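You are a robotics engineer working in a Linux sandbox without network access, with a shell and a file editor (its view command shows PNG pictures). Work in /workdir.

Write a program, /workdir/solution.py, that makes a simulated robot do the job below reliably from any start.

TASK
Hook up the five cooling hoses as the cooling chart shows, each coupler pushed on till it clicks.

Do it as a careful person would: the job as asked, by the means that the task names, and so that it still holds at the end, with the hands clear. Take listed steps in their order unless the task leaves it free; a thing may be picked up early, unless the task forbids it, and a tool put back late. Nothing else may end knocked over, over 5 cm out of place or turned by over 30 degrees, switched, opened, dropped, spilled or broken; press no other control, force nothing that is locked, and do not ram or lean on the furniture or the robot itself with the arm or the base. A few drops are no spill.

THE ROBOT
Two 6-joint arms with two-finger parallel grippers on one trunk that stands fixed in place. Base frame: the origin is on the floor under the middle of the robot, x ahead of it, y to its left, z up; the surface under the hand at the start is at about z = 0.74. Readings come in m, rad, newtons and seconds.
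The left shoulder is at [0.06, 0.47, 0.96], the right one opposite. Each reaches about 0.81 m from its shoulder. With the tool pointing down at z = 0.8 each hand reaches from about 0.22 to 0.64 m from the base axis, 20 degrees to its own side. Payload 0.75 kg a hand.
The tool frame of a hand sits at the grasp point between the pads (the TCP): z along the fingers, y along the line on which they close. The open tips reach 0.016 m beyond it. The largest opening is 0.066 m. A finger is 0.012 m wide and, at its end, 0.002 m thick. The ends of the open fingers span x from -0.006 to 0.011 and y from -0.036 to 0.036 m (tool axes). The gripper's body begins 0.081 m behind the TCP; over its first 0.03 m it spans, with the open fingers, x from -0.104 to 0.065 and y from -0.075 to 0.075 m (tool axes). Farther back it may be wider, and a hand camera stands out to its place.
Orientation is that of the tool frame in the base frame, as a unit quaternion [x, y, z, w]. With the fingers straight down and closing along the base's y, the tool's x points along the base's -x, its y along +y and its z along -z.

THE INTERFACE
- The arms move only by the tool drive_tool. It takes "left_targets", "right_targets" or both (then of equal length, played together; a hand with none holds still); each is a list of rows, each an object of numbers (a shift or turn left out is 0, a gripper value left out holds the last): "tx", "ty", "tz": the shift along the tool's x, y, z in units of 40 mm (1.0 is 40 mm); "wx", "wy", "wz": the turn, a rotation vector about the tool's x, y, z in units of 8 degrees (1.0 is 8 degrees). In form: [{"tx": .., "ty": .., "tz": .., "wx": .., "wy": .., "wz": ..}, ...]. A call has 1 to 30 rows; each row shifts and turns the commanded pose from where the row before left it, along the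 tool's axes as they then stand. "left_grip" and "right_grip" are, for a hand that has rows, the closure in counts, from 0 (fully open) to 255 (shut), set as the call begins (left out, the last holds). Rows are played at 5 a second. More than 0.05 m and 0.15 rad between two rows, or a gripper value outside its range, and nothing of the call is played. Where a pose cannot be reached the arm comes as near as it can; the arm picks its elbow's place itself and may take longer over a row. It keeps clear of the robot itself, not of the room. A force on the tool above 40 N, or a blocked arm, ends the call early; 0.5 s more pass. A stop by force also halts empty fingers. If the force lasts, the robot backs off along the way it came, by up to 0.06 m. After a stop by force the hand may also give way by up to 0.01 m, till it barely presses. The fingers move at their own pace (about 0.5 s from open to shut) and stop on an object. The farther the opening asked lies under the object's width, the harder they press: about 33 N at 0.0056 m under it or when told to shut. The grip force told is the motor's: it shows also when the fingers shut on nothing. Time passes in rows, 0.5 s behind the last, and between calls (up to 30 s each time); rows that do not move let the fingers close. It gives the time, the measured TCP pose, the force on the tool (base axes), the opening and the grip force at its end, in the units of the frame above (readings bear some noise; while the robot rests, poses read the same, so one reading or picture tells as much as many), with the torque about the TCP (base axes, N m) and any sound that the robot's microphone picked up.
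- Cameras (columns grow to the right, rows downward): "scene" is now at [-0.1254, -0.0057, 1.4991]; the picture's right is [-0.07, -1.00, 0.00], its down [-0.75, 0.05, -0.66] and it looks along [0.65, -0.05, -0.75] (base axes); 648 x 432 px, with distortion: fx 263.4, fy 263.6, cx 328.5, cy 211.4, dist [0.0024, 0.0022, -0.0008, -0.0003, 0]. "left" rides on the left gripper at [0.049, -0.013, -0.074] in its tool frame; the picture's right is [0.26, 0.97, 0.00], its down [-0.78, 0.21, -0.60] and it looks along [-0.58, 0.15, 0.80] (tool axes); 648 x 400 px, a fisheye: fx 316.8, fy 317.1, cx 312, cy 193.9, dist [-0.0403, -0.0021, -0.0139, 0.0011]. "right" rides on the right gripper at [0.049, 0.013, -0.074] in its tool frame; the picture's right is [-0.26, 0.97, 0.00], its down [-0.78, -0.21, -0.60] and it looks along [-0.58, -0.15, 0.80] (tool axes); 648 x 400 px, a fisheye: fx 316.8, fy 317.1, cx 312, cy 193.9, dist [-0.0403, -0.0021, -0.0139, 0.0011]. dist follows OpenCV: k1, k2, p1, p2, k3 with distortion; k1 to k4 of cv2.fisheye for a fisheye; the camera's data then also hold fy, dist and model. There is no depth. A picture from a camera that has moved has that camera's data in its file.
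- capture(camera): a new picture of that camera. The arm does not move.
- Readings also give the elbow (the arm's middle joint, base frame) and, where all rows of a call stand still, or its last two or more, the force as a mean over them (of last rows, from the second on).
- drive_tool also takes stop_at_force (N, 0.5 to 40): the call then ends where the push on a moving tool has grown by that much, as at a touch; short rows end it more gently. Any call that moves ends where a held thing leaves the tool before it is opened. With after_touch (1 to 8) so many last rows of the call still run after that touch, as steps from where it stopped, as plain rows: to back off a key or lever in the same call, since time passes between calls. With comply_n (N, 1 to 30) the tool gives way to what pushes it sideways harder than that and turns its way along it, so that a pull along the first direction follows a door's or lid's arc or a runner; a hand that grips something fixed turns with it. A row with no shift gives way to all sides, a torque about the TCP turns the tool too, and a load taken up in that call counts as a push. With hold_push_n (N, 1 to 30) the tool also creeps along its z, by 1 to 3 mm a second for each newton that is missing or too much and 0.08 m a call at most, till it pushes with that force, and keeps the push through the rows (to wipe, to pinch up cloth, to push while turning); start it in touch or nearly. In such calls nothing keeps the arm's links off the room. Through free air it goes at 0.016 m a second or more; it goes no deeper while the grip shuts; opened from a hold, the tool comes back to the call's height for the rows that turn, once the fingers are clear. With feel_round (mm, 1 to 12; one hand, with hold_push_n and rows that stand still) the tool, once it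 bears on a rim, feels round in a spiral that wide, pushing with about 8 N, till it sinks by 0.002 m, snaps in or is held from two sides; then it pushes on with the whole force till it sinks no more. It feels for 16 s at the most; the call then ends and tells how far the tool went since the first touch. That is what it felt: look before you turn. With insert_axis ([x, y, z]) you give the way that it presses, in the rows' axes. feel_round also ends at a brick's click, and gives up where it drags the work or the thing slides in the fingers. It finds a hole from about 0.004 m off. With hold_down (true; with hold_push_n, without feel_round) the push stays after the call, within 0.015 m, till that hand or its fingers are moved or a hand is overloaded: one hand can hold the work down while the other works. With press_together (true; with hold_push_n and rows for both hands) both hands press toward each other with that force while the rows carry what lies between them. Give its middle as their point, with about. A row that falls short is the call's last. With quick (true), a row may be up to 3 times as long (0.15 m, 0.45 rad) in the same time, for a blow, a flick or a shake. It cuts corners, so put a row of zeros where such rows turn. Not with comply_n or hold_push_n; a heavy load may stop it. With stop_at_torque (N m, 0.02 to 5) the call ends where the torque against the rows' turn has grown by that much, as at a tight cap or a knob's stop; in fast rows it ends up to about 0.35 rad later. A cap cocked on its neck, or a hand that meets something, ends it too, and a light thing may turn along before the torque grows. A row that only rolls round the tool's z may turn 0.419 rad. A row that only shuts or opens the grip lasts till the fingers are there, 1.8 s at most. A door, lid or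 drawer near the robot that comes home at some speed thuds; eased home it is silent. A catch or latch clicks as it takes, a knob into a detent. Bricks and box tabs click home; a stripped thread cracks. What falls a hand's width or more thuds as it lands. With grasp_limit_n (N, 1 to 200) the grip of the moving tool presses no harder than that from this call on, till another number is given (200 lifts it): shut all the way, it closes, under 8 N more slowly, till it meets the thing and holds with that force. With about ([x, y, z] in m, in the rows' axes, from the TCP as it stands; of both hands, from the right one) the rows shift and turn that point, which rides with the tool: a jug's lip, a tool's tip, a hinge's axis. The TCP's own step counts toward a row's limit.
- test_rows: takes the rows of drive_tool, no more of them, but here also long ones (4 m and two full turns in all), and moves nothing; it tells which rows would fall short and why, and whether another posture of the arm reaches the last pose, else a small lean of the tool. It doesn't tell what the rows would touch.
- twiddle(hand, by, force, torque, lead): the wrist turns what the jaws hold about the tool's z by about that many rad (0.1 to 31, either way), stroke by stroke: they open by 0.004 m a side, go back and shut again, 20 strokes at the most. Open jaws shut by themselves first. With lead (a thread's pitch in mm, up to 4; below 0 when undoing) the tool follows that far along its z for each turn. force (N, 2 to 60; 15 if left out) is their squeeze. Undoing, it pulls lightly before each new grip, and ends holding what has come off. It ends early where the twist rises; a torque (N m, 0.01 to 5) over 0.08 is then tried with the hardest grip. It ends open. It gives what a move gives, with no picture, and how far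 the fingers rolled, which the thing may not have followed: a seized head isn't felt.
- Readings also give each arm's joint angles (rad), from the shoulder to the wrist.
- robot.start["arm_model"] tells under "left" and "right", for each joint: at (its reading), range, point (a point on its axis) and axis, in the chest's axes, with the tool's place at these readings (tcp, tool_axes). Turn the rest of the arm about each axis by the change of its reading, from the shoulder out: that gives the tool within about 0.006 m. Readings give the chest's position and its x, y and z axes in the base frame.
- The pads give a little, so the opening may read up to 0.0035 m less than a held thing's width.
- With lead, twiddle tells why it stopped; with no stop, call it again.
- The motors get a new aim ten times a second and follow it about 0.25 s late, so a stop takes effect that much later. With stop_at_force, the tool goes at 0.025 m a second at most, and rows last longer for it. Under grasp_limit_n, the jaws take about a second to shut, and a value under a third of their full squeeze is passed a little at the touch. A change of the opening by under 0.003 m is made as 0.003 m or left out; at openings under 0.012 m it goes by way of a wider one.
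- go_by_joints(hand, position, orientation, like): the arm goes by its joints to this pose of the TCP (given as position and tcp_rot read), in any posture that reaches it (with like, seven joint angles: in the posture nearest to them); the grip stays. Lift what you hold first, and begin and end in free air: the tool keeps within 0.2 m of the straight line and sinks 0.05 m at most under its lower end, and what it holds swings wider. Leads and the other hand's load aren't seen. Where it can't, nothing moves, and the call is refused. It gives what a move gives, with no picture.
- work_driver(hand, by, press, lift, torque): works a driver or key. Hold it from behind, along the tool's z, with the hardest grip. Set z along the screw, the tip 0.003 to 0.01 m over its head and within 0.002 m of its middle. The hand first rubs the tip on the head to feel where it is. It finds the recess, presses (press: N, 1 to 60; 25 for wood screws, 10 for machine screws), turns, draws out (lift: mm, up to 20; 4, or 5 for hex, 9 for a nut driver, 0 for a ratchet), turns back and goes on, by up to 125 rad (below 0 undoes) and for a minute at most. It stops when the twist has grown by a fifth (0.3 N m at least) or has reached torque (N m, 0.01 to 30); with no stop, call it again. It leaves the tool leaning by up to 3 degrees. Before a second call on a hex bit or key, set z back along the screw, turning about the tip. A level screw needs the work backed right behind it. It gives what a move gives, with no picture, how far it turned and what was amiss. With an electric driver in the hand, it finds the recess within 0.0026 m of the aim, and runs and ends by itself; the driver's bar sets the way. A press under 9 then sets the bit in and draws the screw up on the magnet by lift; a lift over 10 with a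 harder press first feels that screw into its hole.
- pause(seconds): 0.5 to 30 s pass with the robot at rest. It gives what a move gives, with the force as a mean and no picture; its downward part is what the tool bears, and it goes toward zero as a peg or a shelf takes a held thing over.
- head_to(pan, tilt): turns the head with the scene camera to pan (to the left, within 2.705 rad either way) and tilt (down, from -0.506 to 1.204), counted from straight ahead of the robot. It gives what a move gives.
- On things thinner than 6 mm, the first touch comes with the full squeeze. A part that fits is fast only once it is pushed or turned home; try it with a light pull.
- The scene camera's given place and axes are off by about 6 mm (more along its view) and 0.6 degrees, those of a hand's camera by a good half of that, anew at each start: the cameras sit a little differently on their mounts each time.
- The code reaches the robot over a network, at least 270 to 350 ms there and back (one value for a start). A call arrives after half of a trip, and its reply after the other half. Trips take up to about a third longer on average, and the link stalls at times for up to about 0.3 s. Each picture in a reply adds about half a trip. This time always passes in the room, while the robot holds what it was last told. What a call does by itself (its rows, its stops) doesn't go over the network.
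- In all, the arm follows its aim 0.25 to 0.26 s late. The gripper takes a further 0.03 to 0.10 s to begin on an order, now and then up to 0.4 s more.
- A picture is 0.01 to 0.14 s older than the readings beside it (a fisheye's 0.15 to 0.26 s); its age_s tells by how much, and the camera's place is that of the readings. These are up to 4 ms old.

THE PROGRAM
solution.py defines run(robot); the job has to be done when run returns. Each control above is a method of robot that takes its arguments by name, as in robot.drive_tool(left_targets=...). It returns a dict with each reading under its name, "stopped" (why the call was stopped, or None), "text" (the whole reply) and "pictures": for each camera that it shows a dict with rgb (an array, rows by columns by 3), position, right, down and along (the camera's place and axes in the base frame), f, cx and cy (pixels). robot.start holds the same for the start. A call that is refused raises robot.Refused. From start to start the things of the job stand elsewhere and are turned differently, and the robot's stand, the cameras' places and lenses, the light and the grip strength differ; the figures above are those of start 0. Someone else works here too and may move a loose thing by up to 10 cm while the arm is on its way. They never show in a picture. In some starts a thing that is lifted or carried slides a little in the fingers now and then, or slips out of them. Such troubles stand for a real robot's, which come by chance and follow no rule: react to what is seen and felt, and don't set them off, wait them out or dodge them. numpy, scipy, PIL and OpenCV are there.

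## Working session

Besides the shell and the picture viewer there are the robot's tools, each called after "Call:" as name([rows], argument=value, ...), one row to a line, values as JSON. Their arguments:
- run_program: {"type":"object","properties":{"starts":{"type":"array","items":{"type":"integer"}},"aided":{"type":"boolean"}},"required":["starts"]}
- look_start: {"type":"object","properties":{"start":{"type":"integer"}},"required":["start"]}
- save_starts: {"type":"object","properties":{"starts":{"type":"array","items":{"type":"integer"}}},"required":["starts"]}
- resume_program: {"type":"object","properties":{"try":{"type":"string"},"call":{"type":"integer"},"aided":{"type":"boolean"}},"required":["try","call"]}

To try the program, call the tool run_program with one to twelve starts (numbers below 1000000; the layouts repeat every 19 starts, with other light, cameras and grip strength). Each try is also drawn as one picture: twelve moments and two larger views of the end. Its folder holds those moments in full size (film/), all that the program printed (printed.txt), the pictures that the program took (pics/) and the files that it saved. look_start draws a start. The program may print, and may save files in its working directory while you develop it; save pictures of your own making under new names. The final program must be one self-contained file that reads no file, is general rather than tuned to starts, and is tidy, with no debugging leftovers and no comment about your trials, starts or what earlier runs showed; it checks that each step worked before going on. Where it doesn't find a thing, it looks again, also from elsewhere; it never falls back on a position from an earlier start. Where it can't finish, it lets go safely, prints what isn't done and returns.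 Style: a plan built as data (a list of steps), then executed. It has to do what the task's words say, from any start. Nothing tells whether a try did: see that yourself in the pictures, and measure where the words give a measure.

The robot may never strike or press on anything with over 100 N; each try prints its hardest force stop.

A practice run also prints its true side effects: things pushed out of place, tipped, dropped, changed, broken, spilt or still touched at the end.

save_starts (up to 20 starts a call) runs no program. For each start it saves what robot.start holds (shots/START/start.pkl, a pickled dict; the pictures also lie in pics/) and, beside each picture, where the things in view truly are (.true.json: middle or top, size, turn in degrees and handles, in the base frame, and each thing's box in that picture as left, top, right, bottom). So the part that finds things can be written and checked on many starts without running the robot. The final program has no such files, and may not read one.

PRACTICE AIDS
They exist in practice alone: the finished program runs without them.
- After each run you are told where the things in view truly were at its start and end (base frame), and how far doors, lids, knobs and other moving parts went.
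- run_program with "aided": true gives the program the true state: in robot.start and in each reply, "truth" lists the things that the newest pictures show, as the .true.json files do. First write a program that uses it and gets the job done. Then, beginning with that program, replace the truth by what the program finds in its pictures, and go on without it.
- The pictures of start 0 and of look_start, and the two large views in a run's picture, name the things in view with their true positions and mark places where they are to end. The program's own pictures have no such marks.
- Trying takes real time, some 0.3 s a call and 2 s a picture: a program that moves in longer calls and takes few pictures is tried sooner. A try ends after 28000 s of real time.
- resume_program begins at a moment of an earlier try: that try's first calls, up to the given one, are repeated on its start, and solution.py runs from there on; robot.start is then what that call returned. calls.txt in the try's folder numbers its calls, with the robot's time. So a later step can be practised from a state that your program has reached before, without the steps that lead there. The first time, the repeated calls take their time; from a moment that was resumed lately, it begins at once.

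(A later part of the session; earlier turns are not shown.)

```bash
cd /workdir && ls && cat build.sh && wc -l src/*.py && ls runs | tail -20
```

```text
ba1.py
ba2.py
build.sh
coupfit.py
data.py
dev.py
ed.py
final_v5.py
final_v7.py
final_v8.py
geo.py
inject.py
inject2.py
jam.py
kin.py
kp.py
land.py
lay19.pkl
lay19.py
lay19b.py
looks.pkl
looks.py
mont.py
montage.py
pics
plans.py
presses.py
replay.py
res_head.py
rig.pkl
rigfit.py
runs
seat.py
shapefit.py
shots
solution.py
src
src_v1
src_v2
src_v3
src_v4
src_v5
src_v6
src_v7
src_v8
src_v9a
start0
stats.py
summ.py
t.py
t1.py
t2.py
t3.py
t4.py
t_101.py
t_101b.py
t_135.py
t_desc.py
t_lev.py
t_over.py
t_plan.py
t_ports.py
t_ports2.py
t_ports3.py
t_recog.py
t_ring.py
t_scene.py
t_survey.py
t_under.py
v
vv.py
x1.py
x10.py
x11.py
x12.py
x13.py
x14.py
x15.py
x16.py
x17.py
x18.py
x19.py
x2.py
x20.py
x21.py
x3.py
x4.py
x5.py
x6.py
x7.py
x8.py
x9.py
xlib.py
zoom.py
#!/bin/bash
cd /workdir
if [ "$1" = final ]; then cat src/[a-y]_*.py > solution.py; else cat src/[a-z]_*.py > solution.py; fi
python3 -c "import solution" && wc -l solution.py
   127 src/a_core.py
    81 src/b_arm.py
   167 src/c_fit.py
   182 src/d_models.py
   136 src/e_plan.py
   193 src/f_scene.py
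   229 src/g_hand.py
   376 src/h_moves.py
   445 src/i_job.py
   100 src/z_debug.py
  2036 total
049_start152
050_start152
051_start152
052_start152
053_start152
054_start127
054_start140
054_start142
055_start158
055_start159
055_start160
055_start161
055_start162
055_start163
055_start164
055_start165
055_start166
055_start167
055_start168
055_start171
```

```bash
cd /workdir && for d in runs/055_start*; do echo "== $d"; grep -E "PRINT|STOPPED|press_home|SHIFT|EMPTY|pop|thud|CROSSED" $d/dbg.txt | cut -c1-200 | head -12; done
```

```text
== runs/055_start158
[203 411s p31] HEARD thud
[439 855s p67] PRINT All five hoses are hooked up as the chart shows.
== runs/055_start159
[433 866s p67] PRINT All five hoses are hooked up as the chart shows.
== runs/055_start160
[116 287s p20] STOPPED stopped in row 8 (right hand): the held thing left the tool; the commanded pose is now the measured one
[116 287s p20] HEARD thud
[116 287s p20] PRINT pick: the coupler slipped or caught on something
[531 1098s p82] PRINT All five hoses are hooked up as the chart shows.
== runs/055_start161
[189 414s p29] PRINT pick: something lies in the fingers' way
[195 424s p30] SHIFT [10.0, 0.0, 0.0] 0.0 [28.7, -20.1, 0.0]
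[474 982s p73] PRINT All five hoses are hooked up as the chart shows.
== runs/055_start162
[141 344s p23] HEARD thud
[291 642s p43] STOPPED stopped in row 5 (right hand): the force on the tool passed its limit at 40 N (the readings are from after the stop); the commanded pose is now the measured one
[308 673s p46] STOPPED stopped in row 6 (left hand): the held thing left the tool; the commanded pose is now the measured one
[308 673s p46] PRINT pick: the coupler slipped or caught on something
[361 772s p54] STOPPED stopped in row 7 (left hand): the held thing left the tool; the commanded pose is now the measured one
[361 772s p54] PRINT pick: the coupler slipped or caught on something
[559 1150s p85] PRINT All five hoses are hooked up as the chart shows.
== runs/055_start163
[519 1063s p79] PRINT All five hoses are hooked up as the chart shows.
== runs/055_start164
[434 875s p67] PRINT All five hoses are hooked up as the chart shows.
== runs/055_start165
[111 256s p19] STOPPED stopped in row 6 (left hand): the held thing left the tool; the commanded pose is now the measured one
[111 256s p19] PRINT pick: the coupler slipped or caught on something
[239 509s p37] STOPPED stopped in row 7 (left hand): the force on the tool passed its limit at 40 N (the readings are from after the stop); the commanded pose is now the measured one
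[377 776s p60] PRINT plug: the camera doesn't show the coupler before port D
[451 928s p70] STOPPED stopped in row 5 (right hand): the force on the tool passed its limit at 40 N (the readings are from after the stop); the commanded pose is now the measured one
[506 1031s p81] PRINT All five hoses are hooked up as the chart shows.
== runs/055_start166
[517 1073s p79] PRINT All five hoses are hooked up as the chart shows.
== runs/055_start167
[457 917s p70] PRINT All five hoses are hooked up as the chart shows.
== runs/055_start168
[503 1039s p78] PRINT All five hoses are hooked up as the chart shows.
== runs/055_start171
[477 969s p71] PRINT All five hoses are hooked up as the chart shows.
```

```bash
cd /workdir && cat src/a_core.py src/b_arm.py src/c_fit.py
```

```text
"""Hooks up the five cooling hoses as the cooling chart shows."""
import functools
import itertools
from dataclasses import dataclass, replace

import cv2
import numpy as np
from scipy.ndimage import map_coordinates
from scipy.optimize import linear_sum_assignment
from scipy.spatial.transform import Rotation

X, Y, Z = np.eye(3)
TABLE = 0.74
SIDES = {"left": 1, "right": -1}


# ------------------------------------------------------------------ geometry

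def turn(vector):
    """The rotation matrix of a rotation vector."""
    return cv2.Rodrigues(np.asarray(vector, float))[0]


def turn_of(matrix):
    return Rotation.from_matrix(matrix).as_rotvec()


def unit(v):
    return v / np.linalg.norm(v, axis=-1, keepdims=True)


def wrap(angle):
    return (angle + np.pi) % (2 * np.pi) - np.pi


def heading(v):
    return np.arctan2(v[..., 1], v[..., 0])


def frame(yaw, rise=0.0, roll=0.0):
    """Axes of a thing whose x has this yaw and rise and that is rolled about its x."""
    return turn(yaw * Z) @ turn(-rise * Y) @ turn(roll * X)


def leaning(pitch):
    """Tool axes with the fingers down, closing along y, and their tips swung forward by pitch."""
    return turn(-pitch * Y) @ np.diag([-1.0, 1.0, -1.0])


class Camera:
    """A lens at a place; its axes are right, down and along."""

    def __init__(self, picture, place=None, axes=None):
        self.picture = picture
        if place is None:
            place = np.array(picture["position"], float)
            axes = np.array([picture[k] for k in ("right", "down", "along")], float).T
            axes = Rotation.from_matrix(axes).as_matrix()
        self.place, self.axes = place, axes
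        self.f = np.array([picture["f"], picture.get("fy", picture["f"])])
        self.centre = np.array([picture["cx"], picture["cy"]])
        self.k = np.array(picture.get("dist", np.zeros(5)))
        self.fisheye = picture.get("model") == "fisheye"

    def at(self, place, axes):
        return Camera(self.picture, place, axes)

    def within(self, place, axes):
        """The camera as it stands in the frame that has this place and these axes."""
        return self.at((self.place - place) @ axes, axes.T @ self.axes)

    def carried(self, place, axes):
        """The camera, given in a frame, when that frame has this place and these axes."""
        return self.at(place + axes @ self.place, axes @ self.axes)

    def _bend(self, t):
        k, t2 = self.k, t * t
        return 1 + t2 * (k[0] + t2 * (k[1] + t2 * (k[2] + t2 * k[3])))

    def _distort(self, x, y):
        k, r2 = self.k, x * x + y * y
        g = r2 * (k[0] + r2 * (k[1] + r2 * k[4]))
        return np.stack([x * g + 2 * k[2] * x * y + k[3] * (r2 + 2 * x * x),
                         y * g + 2 * k[3] * x * y + k[2] * (r2 + 2 * y * y)], -1)

    def pixel(self, points):
        q = (np.asarray(points, float) - self.place) @ self.axes
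        if self.fisheye:
            r = np.hypot(q[..., 0], q[..., 1]) + 1e-12
            t = np.arctan2(r, q[..., 2])
            m = q[..., :2] * (t * self._bend(np.minimum(t, 1.2)) / r)[..., None]
        else:
            m = q[..., :2] / q[..., 2:]
            m = m + self._distort(m[..., 0], m[..., 1])
        return m * self.f + self.centre

    def ray(self, pixels):
        m = (np.asarray(pixels, float) - self.centre) / self.f
        if self.fisheye:
            t = d = np.linalg.norm(m, axis=-1, keepdims=True) + 1e-12
            for _ in range(8):
                t = d / self._bend(np.minimum(t, 1.2))
            v = np.concatenate([m * np.sin(t) / d, np.cos(t)], -1)
        else:
            v = m
            for _ in range(5):
                v = m - self._distort(v[..., 0], v[..., 1])
            v = unit(np.concatenate([v, np.ones_like(v[..., :1])], -1))
        return v @ self.axes.T

    def on_level(self, pixels, z):
        v = self.ray(pixels)
        return self.place + v * (z - self.place[2]) / v[..., 2:]


def sample(image, pixels):
    """The image's values at a grid of pixels, interpolated."""
    p = np.asarray(pixels, np.float32)
    return cv2.remap(image, p[..., 0], p[..., 1], cv2.INTER_LINEAR)


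def blur(image, sigma):
    return cv2.GaussianBlur(image, (0, 0), sigma)


def ramp(value, low, high):
    return np.clip((value - low) / (high - low), 0, 1)


# ---------------------------------------------------------------------- arms

JOINTS = [0, 1, 3, 4, 5, 6]
STIFFNESS = np.array([78.0, 200.0, 190.0, 40.0, 90.0, 25.0])    # N m per rad
LAST_LINK = np.array([-Z, Y, X]).T


class Arm:
    """Kinematics of one arm. Its angles are the readings, mirrored for the left arm."""

    def __init__(self, start, side):
        model = start["arm_model"][side]
        _, shoulder, _, elbow, _, wrist, _ = np.array(model["point"])
        self.shoulder = shoulder + np.array(start["chest position"])
        self.upper = np.linalg.norm(elbow - shoulder)
        self.fore = np.linalg.norm(wrist - elbow)
        self.hand = np.linalg.norm(np.array(model["tcp"]) - wrist)
        forward = np.cross(model["axis"][1], Z)
        self.crank = np.arctan2((elbow - shoulder) @ forward, (elbow - shoulder)[2]) - model["at"][1]
        self.mirror = np.array([-SIDES[side], 1, 1, -SIDES[side], 1, -SIDES[side]])
        self.low, self.high = np.array(model["range"])[JOINTS].T

    def _links(self, q):
        waist = turn(q[0] * Z)
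        fore = waist @ turn((q[1] + q[2] - np.pi / 2) * Y)
        elbow = self.shoulder + waist @ turn((q[1] + self.crank) * Y)[:, 2] * self.upper
        return waist, fore, elbow, elbow + fore[:, 0] * self.fore

    def pose(self, q):
        _, fore, _, wrist = self._links(q)
        axes = fore @ turn(q[3] * X) @ turn(q[4] * Y) @ turn(q[5] * X) @ LAST_LINK
        return wrist + axes[:, 2] * self.hand, axes

    def jacobian(self, q):
        waist, fore, elbow, wrist = self._links(q)
        place, axes = self.pose(q)
        about = np.array([Z, waist[:, 1], waist[:, 1], fore[:, 0], fore @ turn(q[3] * X)[:, 1], axes[:, 2]])
        through = np.array([self.shoulder, self.shoulder, elbow, wrist, wrist, wrist])
        return np.vstack([np.cross(about, place - through).T, about.T])

    def stretch(self, place, axes):
        """The distance from shoulder to wrist that a pose asks for, as a share of the arm's length."""
        return np.linalg.norm(place - axes[:, 2] * self.hand - self.shoulder) / (self.upper + self.fore)

    def angles(self, place, axes):
        """The joint angles for a pose, with the elbow up and the wrist bent down."""
        wrist = place - axes[:, 2] * self.hand - self.shoulder
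        a, b = self.upper, self.fore
        d = min(np.linalg.norm(wrist), a + b - 1e-6)
        lean = np.arctan2(np.hypot(*wrist[:2]), wrist[2]) - np.arccos((a * a + d * d - b * b) / (2 * a * d))
        bend = np.arccos(np.clip((d * d - a * a - b * b) / (2 * a * b), -1, 1))
        q = np.array([heading(wrist), lean - self.crank, bend + self.crank])
        m = self._links(q)[1].T @ axes @ LAST_LINK.T
        return np.r_[q, np.arctan2(m[1, 0], -m[2, 0]), np.arccos(np.clip(m[0, 0], -1, 1)), np.arctan2(m[0, 1], m[0, 2])]

    def strain(self, poses):
        """How awkward a run of poses is: 0 if easy, infinite if out of reach, at a stop or with a straight wrist."""
        stretch = max(self.stretch(*pose) for pose in poses)
        if stretch > 0.985:
            return np.inf
        q = np.array([self.angles(*pose) for pose in poses])
        room = min((q - self.low).min(), (self.high - q).min())
        if room < 0.12 or q[:, 4].min() < 0.17 or np.abs(np.diff(q, axis=0)).max(initial=0) > 2:
            return np.inf
        return (3 * ramp(stretch, 0.94, 0.985) ** 2 + 2 * ramp(q[:, 4].min(), 0.45, 0.17) ** 2
                + ramp(room, 0.4, 0.12) ** 2)

    def play(self, q):
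        """How far each joint sags under the arm's weight, and how far friction holds it back (rad)."""
        lever = -self.jacobian(q)[2]
        sag = lever * [0, 0.041, 0.026, 0.045, 0.031, 0]
        return sag, [0.0046, 0.0028, 0.0034, 0.0044, 0.0022, 0.0047] + np.abs(lever) * [0, 0.0224, 0.0168, 0, 0.018, 0]


def between(a, b, step=0.03, swing=0.12, least=1):
    """Poses along the straight way from pose a to pose b."""
    r = turn_of(a[1].T @ b[1])
    n = int(max(least, np.ceil(np.linalg.norm(b[0] - a[0]) / step), np.ceil(np.linalg.norm(r) / swing)))
    return [(a[0] + (b[0] - a[0]) * t, a[1] @ turn(r * t)) for t in np.arange(1, n + 1) / n]


# ------------------------------------------------- fitting solids to pictures

BRASS, BLUE, RED, BLACK, WHITE = range(5)
COLOURS = (BLUE, RED, BLACK)
WIDE_SEARCH = (16, 12, 8, 5, 3, 3)      # how many pixels off an edge is looked for, round by round


class View:
    """A picture, split into one channel for each colour that matters."""

    def __init__(self, picture):
        self.camera = Camera(picture)
        rgb = blur(np.asarray(picture["rgb"], np.float32), 0.6)
        top, low = rgb.max(2), rgb.min(2)
        grey = (top - low < 0.2 * top) & (top > 0.55 * np.percentile(top, 97))
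        white = np.median(rgb[grey], axis=0) if grey.sum() > 100 else np.full(3, 180.0)
        self.rgb = rgb = (rgb / white).astype(np.float32)
        r, g, b = np.moveaxis(rgb, 2, 0)
        total = r + g + b + 0.15
        light = np.log(rgb.max(2) + 0.12) / 1.3
        self.channels = np.stack([np.clip((np.minimum(r, g) - b) / total / 0.27, 0, 1),
                                  np.clip((b - r) / total / 0.45, 0, 1),
                                  np.clip(((r - g) / total - 0.15) / 0.4, 0, 1),
                                  -light, light], -1).astype(np.float32)
        self.clear = np.ones(top.shape, np.float32)
        if self.camera.fisheye:
            v, u = np.indices(top.shape)
            self.clear[np.hypot(u - self.camera.centre[0], v - self.camera.centre[1]) > 0.96 * self.camera.f[0]] = 0

    def hide(self, camera, parts, margin=3):
        """Marks the pixels that these solids cover as telling nothing."""
        for corners, _ in parts:
            rim = corners[hull(corners, camera.place, corners.mean(0) - camera.place)[0]]
            rim = np.linspace(rim, np.roll(rim, -1, 0), 8, endpoint=False, axis=1).reshape(-1, 3)
            rim = np.round(camera.pixel(rim)).astype(np.int32)
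            cv2.fillPoly(self.clear, [rim], 0)
            cv2.polylines(self.clear, [rim], True, 0, 2 * margin + 1)

    def at(self, pixels, kinds):
        """Each pixel's value in its own channel, and whether it can be seen."""
        u, v = pixels[..., 0], pixels[..., 1]
        kinds = np.broadcast_to(kinds, u.shape)
        return (map_coordinates(self.channels, [v, u, kinds], order=1, mode="nearest"),
                map_coordinates(self.clear, [v, u], order=0))

    def edges(self, pixels, outward, kinds, reach):
        """Looks along the normals for the place where each colour ends."""
        s = np.arange(-reach - 1.5, reach + 1.6, 0.5)
        grid = pixels[:, None] + outward[:, None] * s[:, None]
        value, clear = self.at(grid, kinds[:, None])
        colour = sample(self.rgb, grid)
        drop = (value[:, :-6] - value[:, 6:]) * clear[:, :-6] * clear[:, 6:]
        steep = np.linalg.norm(colour[:, 2:-4] - colour[:, 4:-2], axis=-1)
        score = np.maximum(drop, 0) ** 2 * steep ** 0.7
        s = s[3:-3]
        row = np.arange(len(pixels))
        best = np.clip(np.argmax(score * np.exp(-(s / reach) ** 2), 1), 1, len(s) - 2)
        a, b, c = (score[row, best + i] for i in (-1, 0, 1))
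        peak = (b >= a) & (b >= c)
        offset = s[best] + 0.25 * (a - c) / np.minimum(a - 2 * b + c, -1e-9) * peak
        return offset, ramp(drop[row, best], 0.06, 0.25) * peak, clear[:, len(s) // 2 + 3]


def prism(x0, x1, r0, r1=None, sides=20, phase=0.0, at=(0, 0, 0)):
    a = phase + np.arange(sides) * 2 * np.pi / sides
    return np.vstack([np.c_[np.full(sides, x), r * np.cos(a), r * np.sin(a)]
                      for x, r in ((x0, r0), (x1, r1 or r0))]) + at


def box(xs, ys, zs):
    return np.array(list(itertools.product(xs, ys, zs)))


def flatten(points, eye, toward):
    """Where points appear from eye on a plane across toward."""
    w = unit(np.asarray(toward, float))
    u = unit(np.cross(w, np.eye(3)[np.argmin(np.abs(w))]))
    d = points - eye
    return np.stack([d @ u, d @ np.cross(w, u)], -1) / np.maximum(d @ w, 1e-4)[..., None]


def hull(corners, eye, toward):
    flat = flatten(corners, eye, toward)
    order = cv2.convexHull((flat * 1000).astype(np.float32), returnPoints=False).ravel()
    return order, flat[order]


def outline(parts, eye, toward, spacing):
    """Points on the visible outlines of convex solids that are listed from near to far.

    Gives for each point its place, a second one along the outline, its colour and its solid.
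    """
    rims = [hull(corners, eye, toward) for corners, _ in parts]
    found = []
    for i, ((corners, kind), (order, _)) in enumerate(zip(parts, rims)):
        if kind is None:
            continue
        rim = corners[np.r_[order, order[0]]]
        run = np.r_[0, np.cumsum(np.linalg.norm(np.diff(unit(rim - eye), axis=0), axis=1) + 1e-9)]
        marks = np.linspace(0, run[-1], 2 * max(8, int(run[-1] / spacing)) + 1)[1::2]
        k = np.searchsorted(run, marks) - 1
        along = rim[k + 1] - rim[k]
        points = rim[k] + along * ((marks - run[k]) / np.diff(run)[k])[:, None]
        found.append((points, points + 1e-4 * unit(along), np.full(len(k), kind), np.full(len(k), i)))
    points, ahead, kinds, owner = map(np.concatenate, zip(*found))
    flat, shown = flatten(points, eye, toward), np.ones(len(points), bool)
    for i, ((_, kind), (_, rim)) in enumerate(zip(parts, rims)):
        side = unit(np.roll(rim, -1, 0) - rim)
        d = flat[:, None] - rim
        inside = (side[:, 0] * d[..., 1] - side[:, 1] * d[..., 0]).min(1) > -0.003
        shown &= ~(inside & ((owner > i) | ((owner < i) & (kinds == kind))))
    return points[shown], ahead[shown], kinds[shown], owner[shown]


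def normals(camera, points, ahead):
    pixels = camera.pixel(points)
    t = unit(camera.pixel(ahead) - pixels)
    return pixels, np.stack([t[..., 1], -t[..., 0]], -1)


@dataclass
class Fit:
    x: np.ndarray            # the parameters
    information: np.ndarray  # their inverse covariance
    support: np.ndarray      # for each outline point in view, how well the picture bears it out
    owner: np.ndarray        # and the solid that it belongs to

    def share(self, solids=None):
        s = self.support if solids is None else self.support[np.isin(self.owner, solids)]
        return s.sum() / max(len(s), 8)


def fit(view, camera_of, outline_of, x, mean, information, reaches, noise=1.5):
    """Moves a model till its outline lies on the picture's edges.

    camera_of(x) is the camera in the model's frame; mean and information are what is known of x.
    """
    x = np.array(x, float)
    for reach in reaches:
        camera = camera_of(x)
        points, ahead, kinds, owner = outline_of(camera.place)
        pixels, outward = normals(camera, points, ahead)
        offset, strength, clear = view.edges(pixels, outward, kinds, reach)
        slope = np.stack([((camera_of(x + 1e-5 * e).pixel(points) - pixels) * outward).sum(1) / 1e-5
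                          for e in np.eye(len(x))], 1)
        step, width = np.zeros(len(x)), 0.3 + 0.25 * reach
        for _ in range(6):
            agree = strength / (1 + ((offset - slope @ step) / width) ** 2) ** 2
            weighted = slope.T * agree / max(noise, width) ** 2
            total = weighted @ slope + information
            step = np.linalg.solve(total, weighted @ offset + information @ (mean - x))
        x = x + step
    support = strength / (1 + ((offset - slope @ step) / 1.5) ** 4)
    return Fit(x, total, support[clear > 0], owner[clear > 0])


def known(*spreads):
    return np.diag(1 / np.square(spreads))


def contrast(view, camera, points, ahead, kinds, gap):
    """For each of many placings of an outline, how much more of its colour it has inside than outside."""
    pixels, outward = normals(camera, points, ahead)
    (inner, a), (outer, b) = (view.at(pixels + outward * gap * s, kinds) for s in (-1, 1))
    return (np.clip(inner - outer, -0.6, 0.6) * a * b).mean(-1)
```

```bash
cd /workdir && cat src/d_models.py src/e_plan.py
```

```text
# ------------------------------------------------------------ shapes (metres)

def finger_parts(gap):
    """The fingers in the tool frame."""
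    blade = np.array([[0.0095, 0, 0.016], [-0.0003, 0, 0.016], [0.0095, 0.002, 0.016], [-0.0003, 0.002, 0.016],
                      [0.0218, 0.007, -0.045], [0.0218, 0.0285, -0.045],
                      [-0.0277, 0.0076, -0.06], [-0.0277, 0.0285, -0.06]])
    bulge = prism(0.01, 0.0261, 0.0123)[:, [1, 0, 2]] + [0.0163, 0, -0.0506]
    return [((v + Y * gap / 2) * [1, k, 1], BLACK) for k in (1, -1) for v in (bulge, blade)]


def palm_parts(gap):
    return [(box([-0.035, 0.022], [k * (gap / 2 + 0.007), k * 0.075], [-0.075, -0.055]), BLACK) for k in (1, -1)]


def mount_of(view, nominal, gap):
    """Where the hand's camera truly sits in the tool frame, from the outline of the fingers."""
    def camera_of(x):
        return nominal.at(nominal.place + x[:3], nominal.axes @ turn(x[3:]))

    def outline_of(eye):
        edge = outline(finger_parts(gap), eye, nominal.axes[:, 2], 0.02)
        return [a[edge[0][:, 2] > -0.052] for a in edge]

    fits = [fit(view, camera_of, outline_of, np.r_[nominal.axes[:, 2] * d, 0, 0, 0], np.zeros(6),
                known(*[0.004] * 3, *[0.004] * 3), (30, 20, 12, 8, 5, 3, 3)) for d in (-0.007, 0, 0.007)]
    best = max(fits, key=Fit.share)
    return camera_of(best.x), best.share()


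# A coupler's frame is at its middle, with x toward its mouth.
MOUTH, TAIL = 0.022, -0.022
HOSE_LENGTH = 0.40


def coupler_parts(colour):
    return [(prism(-0.034, TAIL, 0.0043), colour), (prism(TAIL, -0.0085, 0.0062), None),
            (prism(-0.0085, 0.006, 0.0109, sides=6, phase=np.pi / 2), BRASS), (prism(0.006, 0.0103, 0.0097), colour),
            (np.vstack([prism(0.0103, 0.0211, 0.0098), prism(0.0211, MOUTH, 0.0098, 0.0089)]), BRASS)]


def fit_coupler(view, guess, spreads, reaches=WIDE_SEARCH[1:], starts=((0, 0),)):
    """Refines a coupler's pose. The spreads are for its shift along its own axes, its yaw and its rise."""
    parts, eye = coupler_parts(guess.colour), view.camera

    def moved(x):
        return Coupler(guess.colour, guess.place + frame(guess.yaw, guess.rise) @ x[:3],
                       guess.yaw + x[3], rise=guess.rise + x[4], roll=guess.roll + x[5])

    def camera_of(x):
        coupler = moved(x)
        return eye.within(coupler.place, coupler.axes)

    def outline_of(place):
        order = sorted(parts, key=lambda part: abs(part[0][:, 0].mean() - place[0]))
        edge = outline(order, place, -place, 0.008)
        return [a[edge[0][:, 0] > -0.0335] for a in edge]

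    best = max((fit(view, camera_of, outline_of, [along, 0, 0, 0, rise, roll], [0, 0, 0, 0, 0, roll],
                    known(*spreads, 0.5), reaches)
                for along, rise in starts for roll in (0, np.pi / 6)), key=Fit.share)
    found = moved(best.x)
    found.score = best.support.sum() / max(len(best.support), 60)
    return found


def colour_along(view, rows):
    """The hose colour that shows best along one of these rows of points."""
    blue, red = (np.median(view.at(view.camera.pixel(rows), kind)[0], axis=1).max() for kind in (BLUE, RED))
    return BLACK if max(blue, red) < 0.2 else BLUE if blue > red else RED


def hose_colour(view, coupler):
    """The colour of the hose just behind a coupler."""
    return colour_along(view, [[coupler.point(along) for along in np.arange(-0.034, -0.026, 0.001)]])


def ring_colour(view, coupler):
    """The colour of a coupler's ring."""
    facing = heading(((view.camera.place - coupler.place) @ coupler.axes)[1:]) + np.linspace(-0.7, 0.7, 7)
    arc = 0.0097 * np.c_[np.cos(facing), np.sin(facing)] @ coupler.axes[:, 1:].T
    return colour_along(view, [coupler.point(along) + arc for along in np.arange(0.006, 0.0105, 0.001)])


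# The rig's frame is on the table under the middle of the mould's face, with x into the mould.
PORTS = dict(zip("AB123456CD", 0.05 * np.array([5.5, 4.5, 2.5, 1.5, 0.5, -0.5, -1.5, -2.5, -4.5, -5.5])))
PORT_HEIGHT, NIPPLE_TIP, SEATED = 0.045, -0.0219, -0.0302
BODIES = [(box([0, 0.05], [0.1956, 0.3044], [0.0069, 0.0705]), BLUE),
          (box([0, 0.05], [-0.3044, -0.1956], [0.0069, 0.0705]), RED),
          (box([0, 0.13], [-0.154, 0.154], [0, 0.09]), None)]
FRONTS = [(box([-0.0022], [-0.15, 0.15], [0.072, 0.089]), WHITE), (box([0.0002], [-0.175, 0.175], [0, 0.0173]), BLACK)]


def nipple_parts(port):
    at = (0, PORTS[port], PORT_HEIGHT)
    head = np.vstack([prism(NIPPLE_TIP, -0.019, 0.0034, 0.0043, at=at), prism(-0.019, -0.0162, 0.0043, at=at)])
    return [(prism(NIPPLE_TIP, NIPPLE_TIP + 1e-4, 0.0026, at=at), BLACK), (head, BRASS),
            (prism(-0.0162, -0.0085, 0.0038, at=at), BRASS),
            (prism(-0.0085, -0.001, 0.009, sides=6, phase=np.pi / 2, at=at), BRASS)]


def seated_parts(port, colour):
    at = (0, PORTS[port], PORT_HEIGHT)
    return [(prism(SEATED + x0, SEATED + x1, radius, sides=12, at=at), kind) for x0, x1, radius, kind in (
        (-0.04, -0.0085, 0.0062, None), (-0.0085, 0.006, 0.0102, BRASS), (0.006, 0.0103, 0.0097, colour),
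        (0.0103, MOUTH, 0.0098, BRASS))] + nipple_parts(port)[-1:]


class Rig:
    """The mould between its supply and return blocks."""

    def __init__(self, place, yaw):
        self.place, self.yaw, self.axes = np.array(place), yaw, frame(yaw)
        self.taken = {}     # port: colour of the coupler that has clicked onto it

    def point(self, local):
        return self.place + np.asarray(local) @ self.axes.T

    def port(self, name, along=0.0):
        return self.point([along, PORTS[name], PORT_HEIGHT])

    def local(self, points):
        return (points - self.place) @ self.axes

    def seen_by(self, camera):
        return camera.within(self.place, self.axes)

    def outline(self, eye, spacing=0.012):
        """The rig's visible edges from a place in its own frame; the long ones are thinned out."""
        aside = {p: abs(y - eye[1]) for p, y in PORTS.items()}
        small = [part for p in sorted(aside, key=aside.get) if aside[p] < 2 * abs(eye[0])
                 for part in (seated_parts(p, self.taken[p]) if p in self.taken else nipple_parts(p))]
        bodies = sorted(BODIES, key=lambda part: abs(part[0][:, 1].mean() - eye[1]))
        edge = outline(small + FRONTS + bodies, eye, X, spacing)
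        points, _, kinds, owner = edge
        keep = ((owner < len(small)) | (np.arange(len(owner)) % 3 == 0)) & ~((kinds == WHITE) & (points[:, 2] > 0.085))
        return [a[keep] for a in edge]

    def missing(self, view):
        """The taken ports that don't show a coupler from afar: a brass hexagon, then a bare ferrule."""
        def brass(port, along):
            patch = box([-0.002, 0, 0.002], [-0.005, 0, 0.005], [0]) @ self.axes.T
            return view.at(view.camera.pixel(self.port(port, SEATED + along) + patch), BRASS)[0].mean()

        return [port for port in self.taken if brass(port, -0.002) - brass(port, -0.014) < 0.1]

    def coupler_on(self, view, port, colour):
        """The coupler that a near view shows on a port's nipple, if any."""
        found = fit_coupler(view, Coupler(colour, self.port(port, SEATED), self.yaw), (0.006, 0.001, 0.001, 0.05, 0.05),
                            starts=((0, 0), (-0.004, 0), (-0.009, 0)))
        along, *aside = self.local(found.point(MOUTH)) - [0, PORTS[port], PORT_HEIGHT]
        return found if found.score > 0.5 and along > NIPPLE_TIP and np.hypot(*aside) < 0.003 else None

    def hide_in(self, view):
        whole = [(box([-0.002, 0.14], [-0.178, 0.178], [0, 0.0165]), None)]
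        for port, y in PORTS.items():
            front, radius = (SEATED - 0.012, 0.012) if port in self.taken else (NIPPLE_TIP, 0.009)
            whole.append((prism(front, 0, radius, sides=8, at=(0, y, PORT_HEIGHT)), None))
        view.hide(self.seen_by(view.camera), whole + BODIES, 1)


def fit_hand(view, rig, place, covariance):
    """How a hand at place has to be shifted and turned so that its camera shows the rig as the view does."""
    eye = view.camera

    def camera_of(x):
        twist = turn(x[3:])
        return rig.seen_by(eye.at(place + x[:3] + twist @ (eye.place - place), twist @ eye.axes))

    points, ahead, kinds, _ = rig.outline(rig.local(eye.place), 0.03)
    spread, swing = np.sqrt(np.diag(covariance)).reshape(2, 3).max(1).clip([0.003, 0.015])
    steps = np.linspace(-2.2 * spread, 2.2 * spread, 15)
    shifts = np.array(list(itertools.product(steps[1::3], steps, steps[2:-2])))
    guesses = []
    for roll in (-swing, 0, swing):
        moved = (shifts @ rig.axes)[:, None]
        score = contrast(view, camera_of(np.r_[0, 0, 0, roll, 0, 0]), points - moved, ahead - moved, kinds, 4)
        guesses.append(np.r_[shifts[score.argmax()], roll, 0, 0])
    return max((fit(view, camera_of, rig.outline, guess, np.zeros(6), np.linalg.inv(covariance), WIDE_SEARCH)
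                for guess in [np.zeros(6)] + guesses), key=Fit.share)


# ------------------------------------------------- couplers seen from above

LYING = TABLE + 0.0095      # height of a lying coupler's axis
CELL = 0.002


@dataclass
class Coupler:
    colour: int
    place: np.ndarray
    yaw: float
    score: float = 1.0
    rise: float = 0.0
    roll: float = 0.0

    @property
    def axes(self):
        return frame(self.yaw, self.rise, self.roll)

    def point(self, along):
        return self.place + self.axes[:, 0] * along


class TableMap:
    """A view redrawn as a map of the table."""

    def __init__(self, view, low, high, level=LYING):
        self.low, self.level = np.array(low[:2], float), level
        self.grid = np.stack(np.meshgrid(np.arange(low[0], high[0], CELL), np.arange(low[1], high[1], CELL),
                                         [level], indexing="ij"), -1)[:, :, 0]
        pixels = view.camera.pixel(self.grid)
        self.clear = sample(view.clear, pixels) > 0.5
        rgb = sample(view.rgb, pixels)
        top = rgb.max(2)
        hidden = cv2.morphologyEx(np.uint8(top < 0.45), cv2.MORPH_OPEN, np.ones((17, 17)))
        self.clear &= cv2.dilate(hidden, np.ones((3, 3))) == 0
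        bare = self.clear & (top - rgb.min(2) < 0.25 * top) & (top > 0.4)
        rgb = rgb / (np.median(rgb[bare], axis=0) if bare.any() else 1)
        light = np.where(self.clear, rgb[..., 1], 1)
        ground = cv2.medianBlur(np.uint8(np.clip(light * 160, 80, 255)), 31) / 160
        r, g, b = np.moveaxis((rgb / ground[..., None]).astype(np.float32), 2, 0)
        total = r + g + b + 0.3
        dark = ramp(np.minimum(r, g), 0.85, 0.45)
        brass = ramp((np.minimum(r, g) - b) / total, 0.02, 0.15)
        blue = ramp((b - r) / total, 0.04, 0.15)
        red = ramp((r - g - 0.8 * np.maximum(g - b, 0)) / total, 0.03, 0.13)
        black = ramp(np.maximum(r, b), 0.72, 0.35) * (1 - np.maximum(brass, np.maximum(blue, red)))
        self.maps = np.stack([brass, blue * dark, red * dark, black], -1) * self.clear[..., None]

    def at(self, layer, points):
        cells = (points[..., :2] - self.low) / CELL
        return map_coordinates(layer, [cells[..., 0], cells[..., 1]], order=1, mode="nearest")

    def fade(self, colour, path):
        """Makes a hose that is accounted for weigh little from now on."""
        cells = np.round((path - self.low) / CELL).astype(np.int32)[:, ::-1].copy()
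        along = cv2.polylines(np.zeros(self.clear.shape, np.uint8), [cells], False, 1, 6) > 0
        self.maps[along, colour] *= 0.35
        self.clear &= ~along

    def couplers(self, colours, sightings=()):
        """Couplers of these colours, as far as they are in view: brass, then a bare ferrule, then a hose.

        Sightings are couplers that were seen from near by; they stand if there is brass at their place.
        """
        brass = self.maps[..., BRASS]
        spots = self.grid[blur(brass, 2.0) > 0.25]
        if not len(spots):
            return []
        yaws = np.radians(np.arange(-180, 180, 7.5))
        ways = np.array([frame(yaw)[:2, :2].T for yaw in yaws])

        def mean(layer, xs, ys):
            offsets = np.array(list(itertools.product(xs, ys))) / 1000 @ ways
            return self.at(layer, spots[:, None, None, :2] + offsets).mean(-1)

        def covered(place, yaw):
            d = (spots - place) @ frame(yaw)
            return np.flatnonzero(np.hypot(np.maximum(np.abs(d[:, 0] - 0.004) - 0.011, 0), d[:, 1]) < 0.016)

        body = (0.6 * mean(brass, (-7, -2, 3), (-6, 0, 6)) + 0.4 * mean(brass, (15, 19), (-5, 0, 5))
                - 0.3 * mean(brass, (-4, 6, 16), (-15, 15)) - 0.3 * mean(brass, (28,), (-5, 0, 5))
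                - 0.5 * mean(brass, (-17, -21), (-2, 2)))
        scores = np.zeros((len(COLOURS) + 1,) + body.shape)
        for k in COLOURS:
            layer = self.maps[..., k]
            hose = np.clip(mean(layer, (-27, -32, -37, -43), (-2, 2))
                           - 0.5 * mean(layer, (-27, -35, -43), (-10, 10)), 0, 0.8)
            scores[k] = np.sqrt(np.maximum(body, 0) * (hose + 0.05)) - 0.15 * mean(layer, (-15,), (-2, 2))
        found = []
        for c in reversed(sightings):
            same = covered(c.place, c.yaw)
            if len(same) and scores[:, same].any(axis=(0, 2)).mean() > 0.5:
                found.append([Coupler(k, c.place, c.yaw, 2.0 * (k == c.colour)) for k in colours])
                scores[:, same] = 0
        while scores.max() > 0.33:
            _, i, j = np.unravel_index(scores.argmax(), scores.shape)
            same = covered(spots[i], yaws[j])
            best = [np.unravel_index(scores[k, same].argmax(), (len(same), len(yaws))) for k in colours]
            found.append([Coupler(k, spots[same[i]].copy(), yaws[j], scores[k, same[i], j])
                          for k, (i, j) in zip(colours, best)])
            scores[:, same] = 0
        gains = np.array([[max(c.score - 0.33, 0) for c in row] for row in found]).reshape(len(found), len(colours))
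        return [found[i][j] for i, j in zip(*linear_sum_assignment(-gains)) if gains[i, j] > 0]

    def trace(self, colour, start, way, ends):
        """Follows a hose from start. Gives the cost and path to each (point, way) of ends, then to an open end."""
        step, bends = 0.008, np.radians([-24, -14, -7, 0, 7, 14, 24])
        own = self.maps[..., colour]
        covered = np.maximum(cv2.dilate(np.delete(self.maps, colour, 2).max(2), np.ones((3, 3))), ~self.clear)
        price = (1 - np.maximum(blur(own, 0.8) * 1.15, 0.62 * covered).clip(0, 1)).astype(np.float32) ** 1.3
        price = cv2.copyMakeBorder(price[1:-1, 1:-1], 1, 1, 1, 1, cv2.BORDER_CONSTANT, value=0.4)
        paths = np.array([[start[:2] + np.array([dx, dy])] for dx in (-0.003, 0, 0.003) for dy in (-0.003, 0, 0.003)])
        ways, costs = np.full(len(paths), way), np.zeros(len(paths))
        best = [(np.inf, None)] * (len(ends) + 1)
        for n in range(1, int(1.2 * HOSE_LENGTH / step)):
            parent = np.repeat(np.arange(len(paths)), len(bends))
            bend = np.tile(bends, len(paths))
            ways = ways[parent] + bend
            stride = step * np.c_[np.cos(ways), np.sin(ways)]
            tips = paths[parent, -1] + stride
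            costs = costs[parent] + 0.5 * (self.at(price, tips) + self.at(price, tips - stride / 2)) + 1.2 * bend ** 2
            order = np.argsort(costs)
            cells = np.round(np.c_[tips[order] / 0.004, wrap(ways[order]) / 0.25]).astype(np.int64)
            keep = order[np.sort(np.unique(cells @ [1 << 24, 1 << 12, 1], return_index=True)[1])[:2500]]
            paths = np.concatenate([paths[parent[keep]], tips[keep, None]], 1)
            ways, costs = ways[keep], costs[keep]
            if n * step > 0.75 * HOSE_LENGTH:
                misfit = costs + 0.5 * ((n * step - HOSE_LENGTH) / 0.02) ** 2
                totals = [misfit + np.square(paths[:, -1] - point[:2]).sum(1) / 0.008 ** 2
                          + (wrap(ways - out - np.pi) / 0.5) ** 2 for point, out in ends] + [misfit]
                best = [min(old, (total.min(), paths[total.argmin()]), key=lambda pair: pair[0])
                        for old, total in zip(best, totals)]
        return best
```

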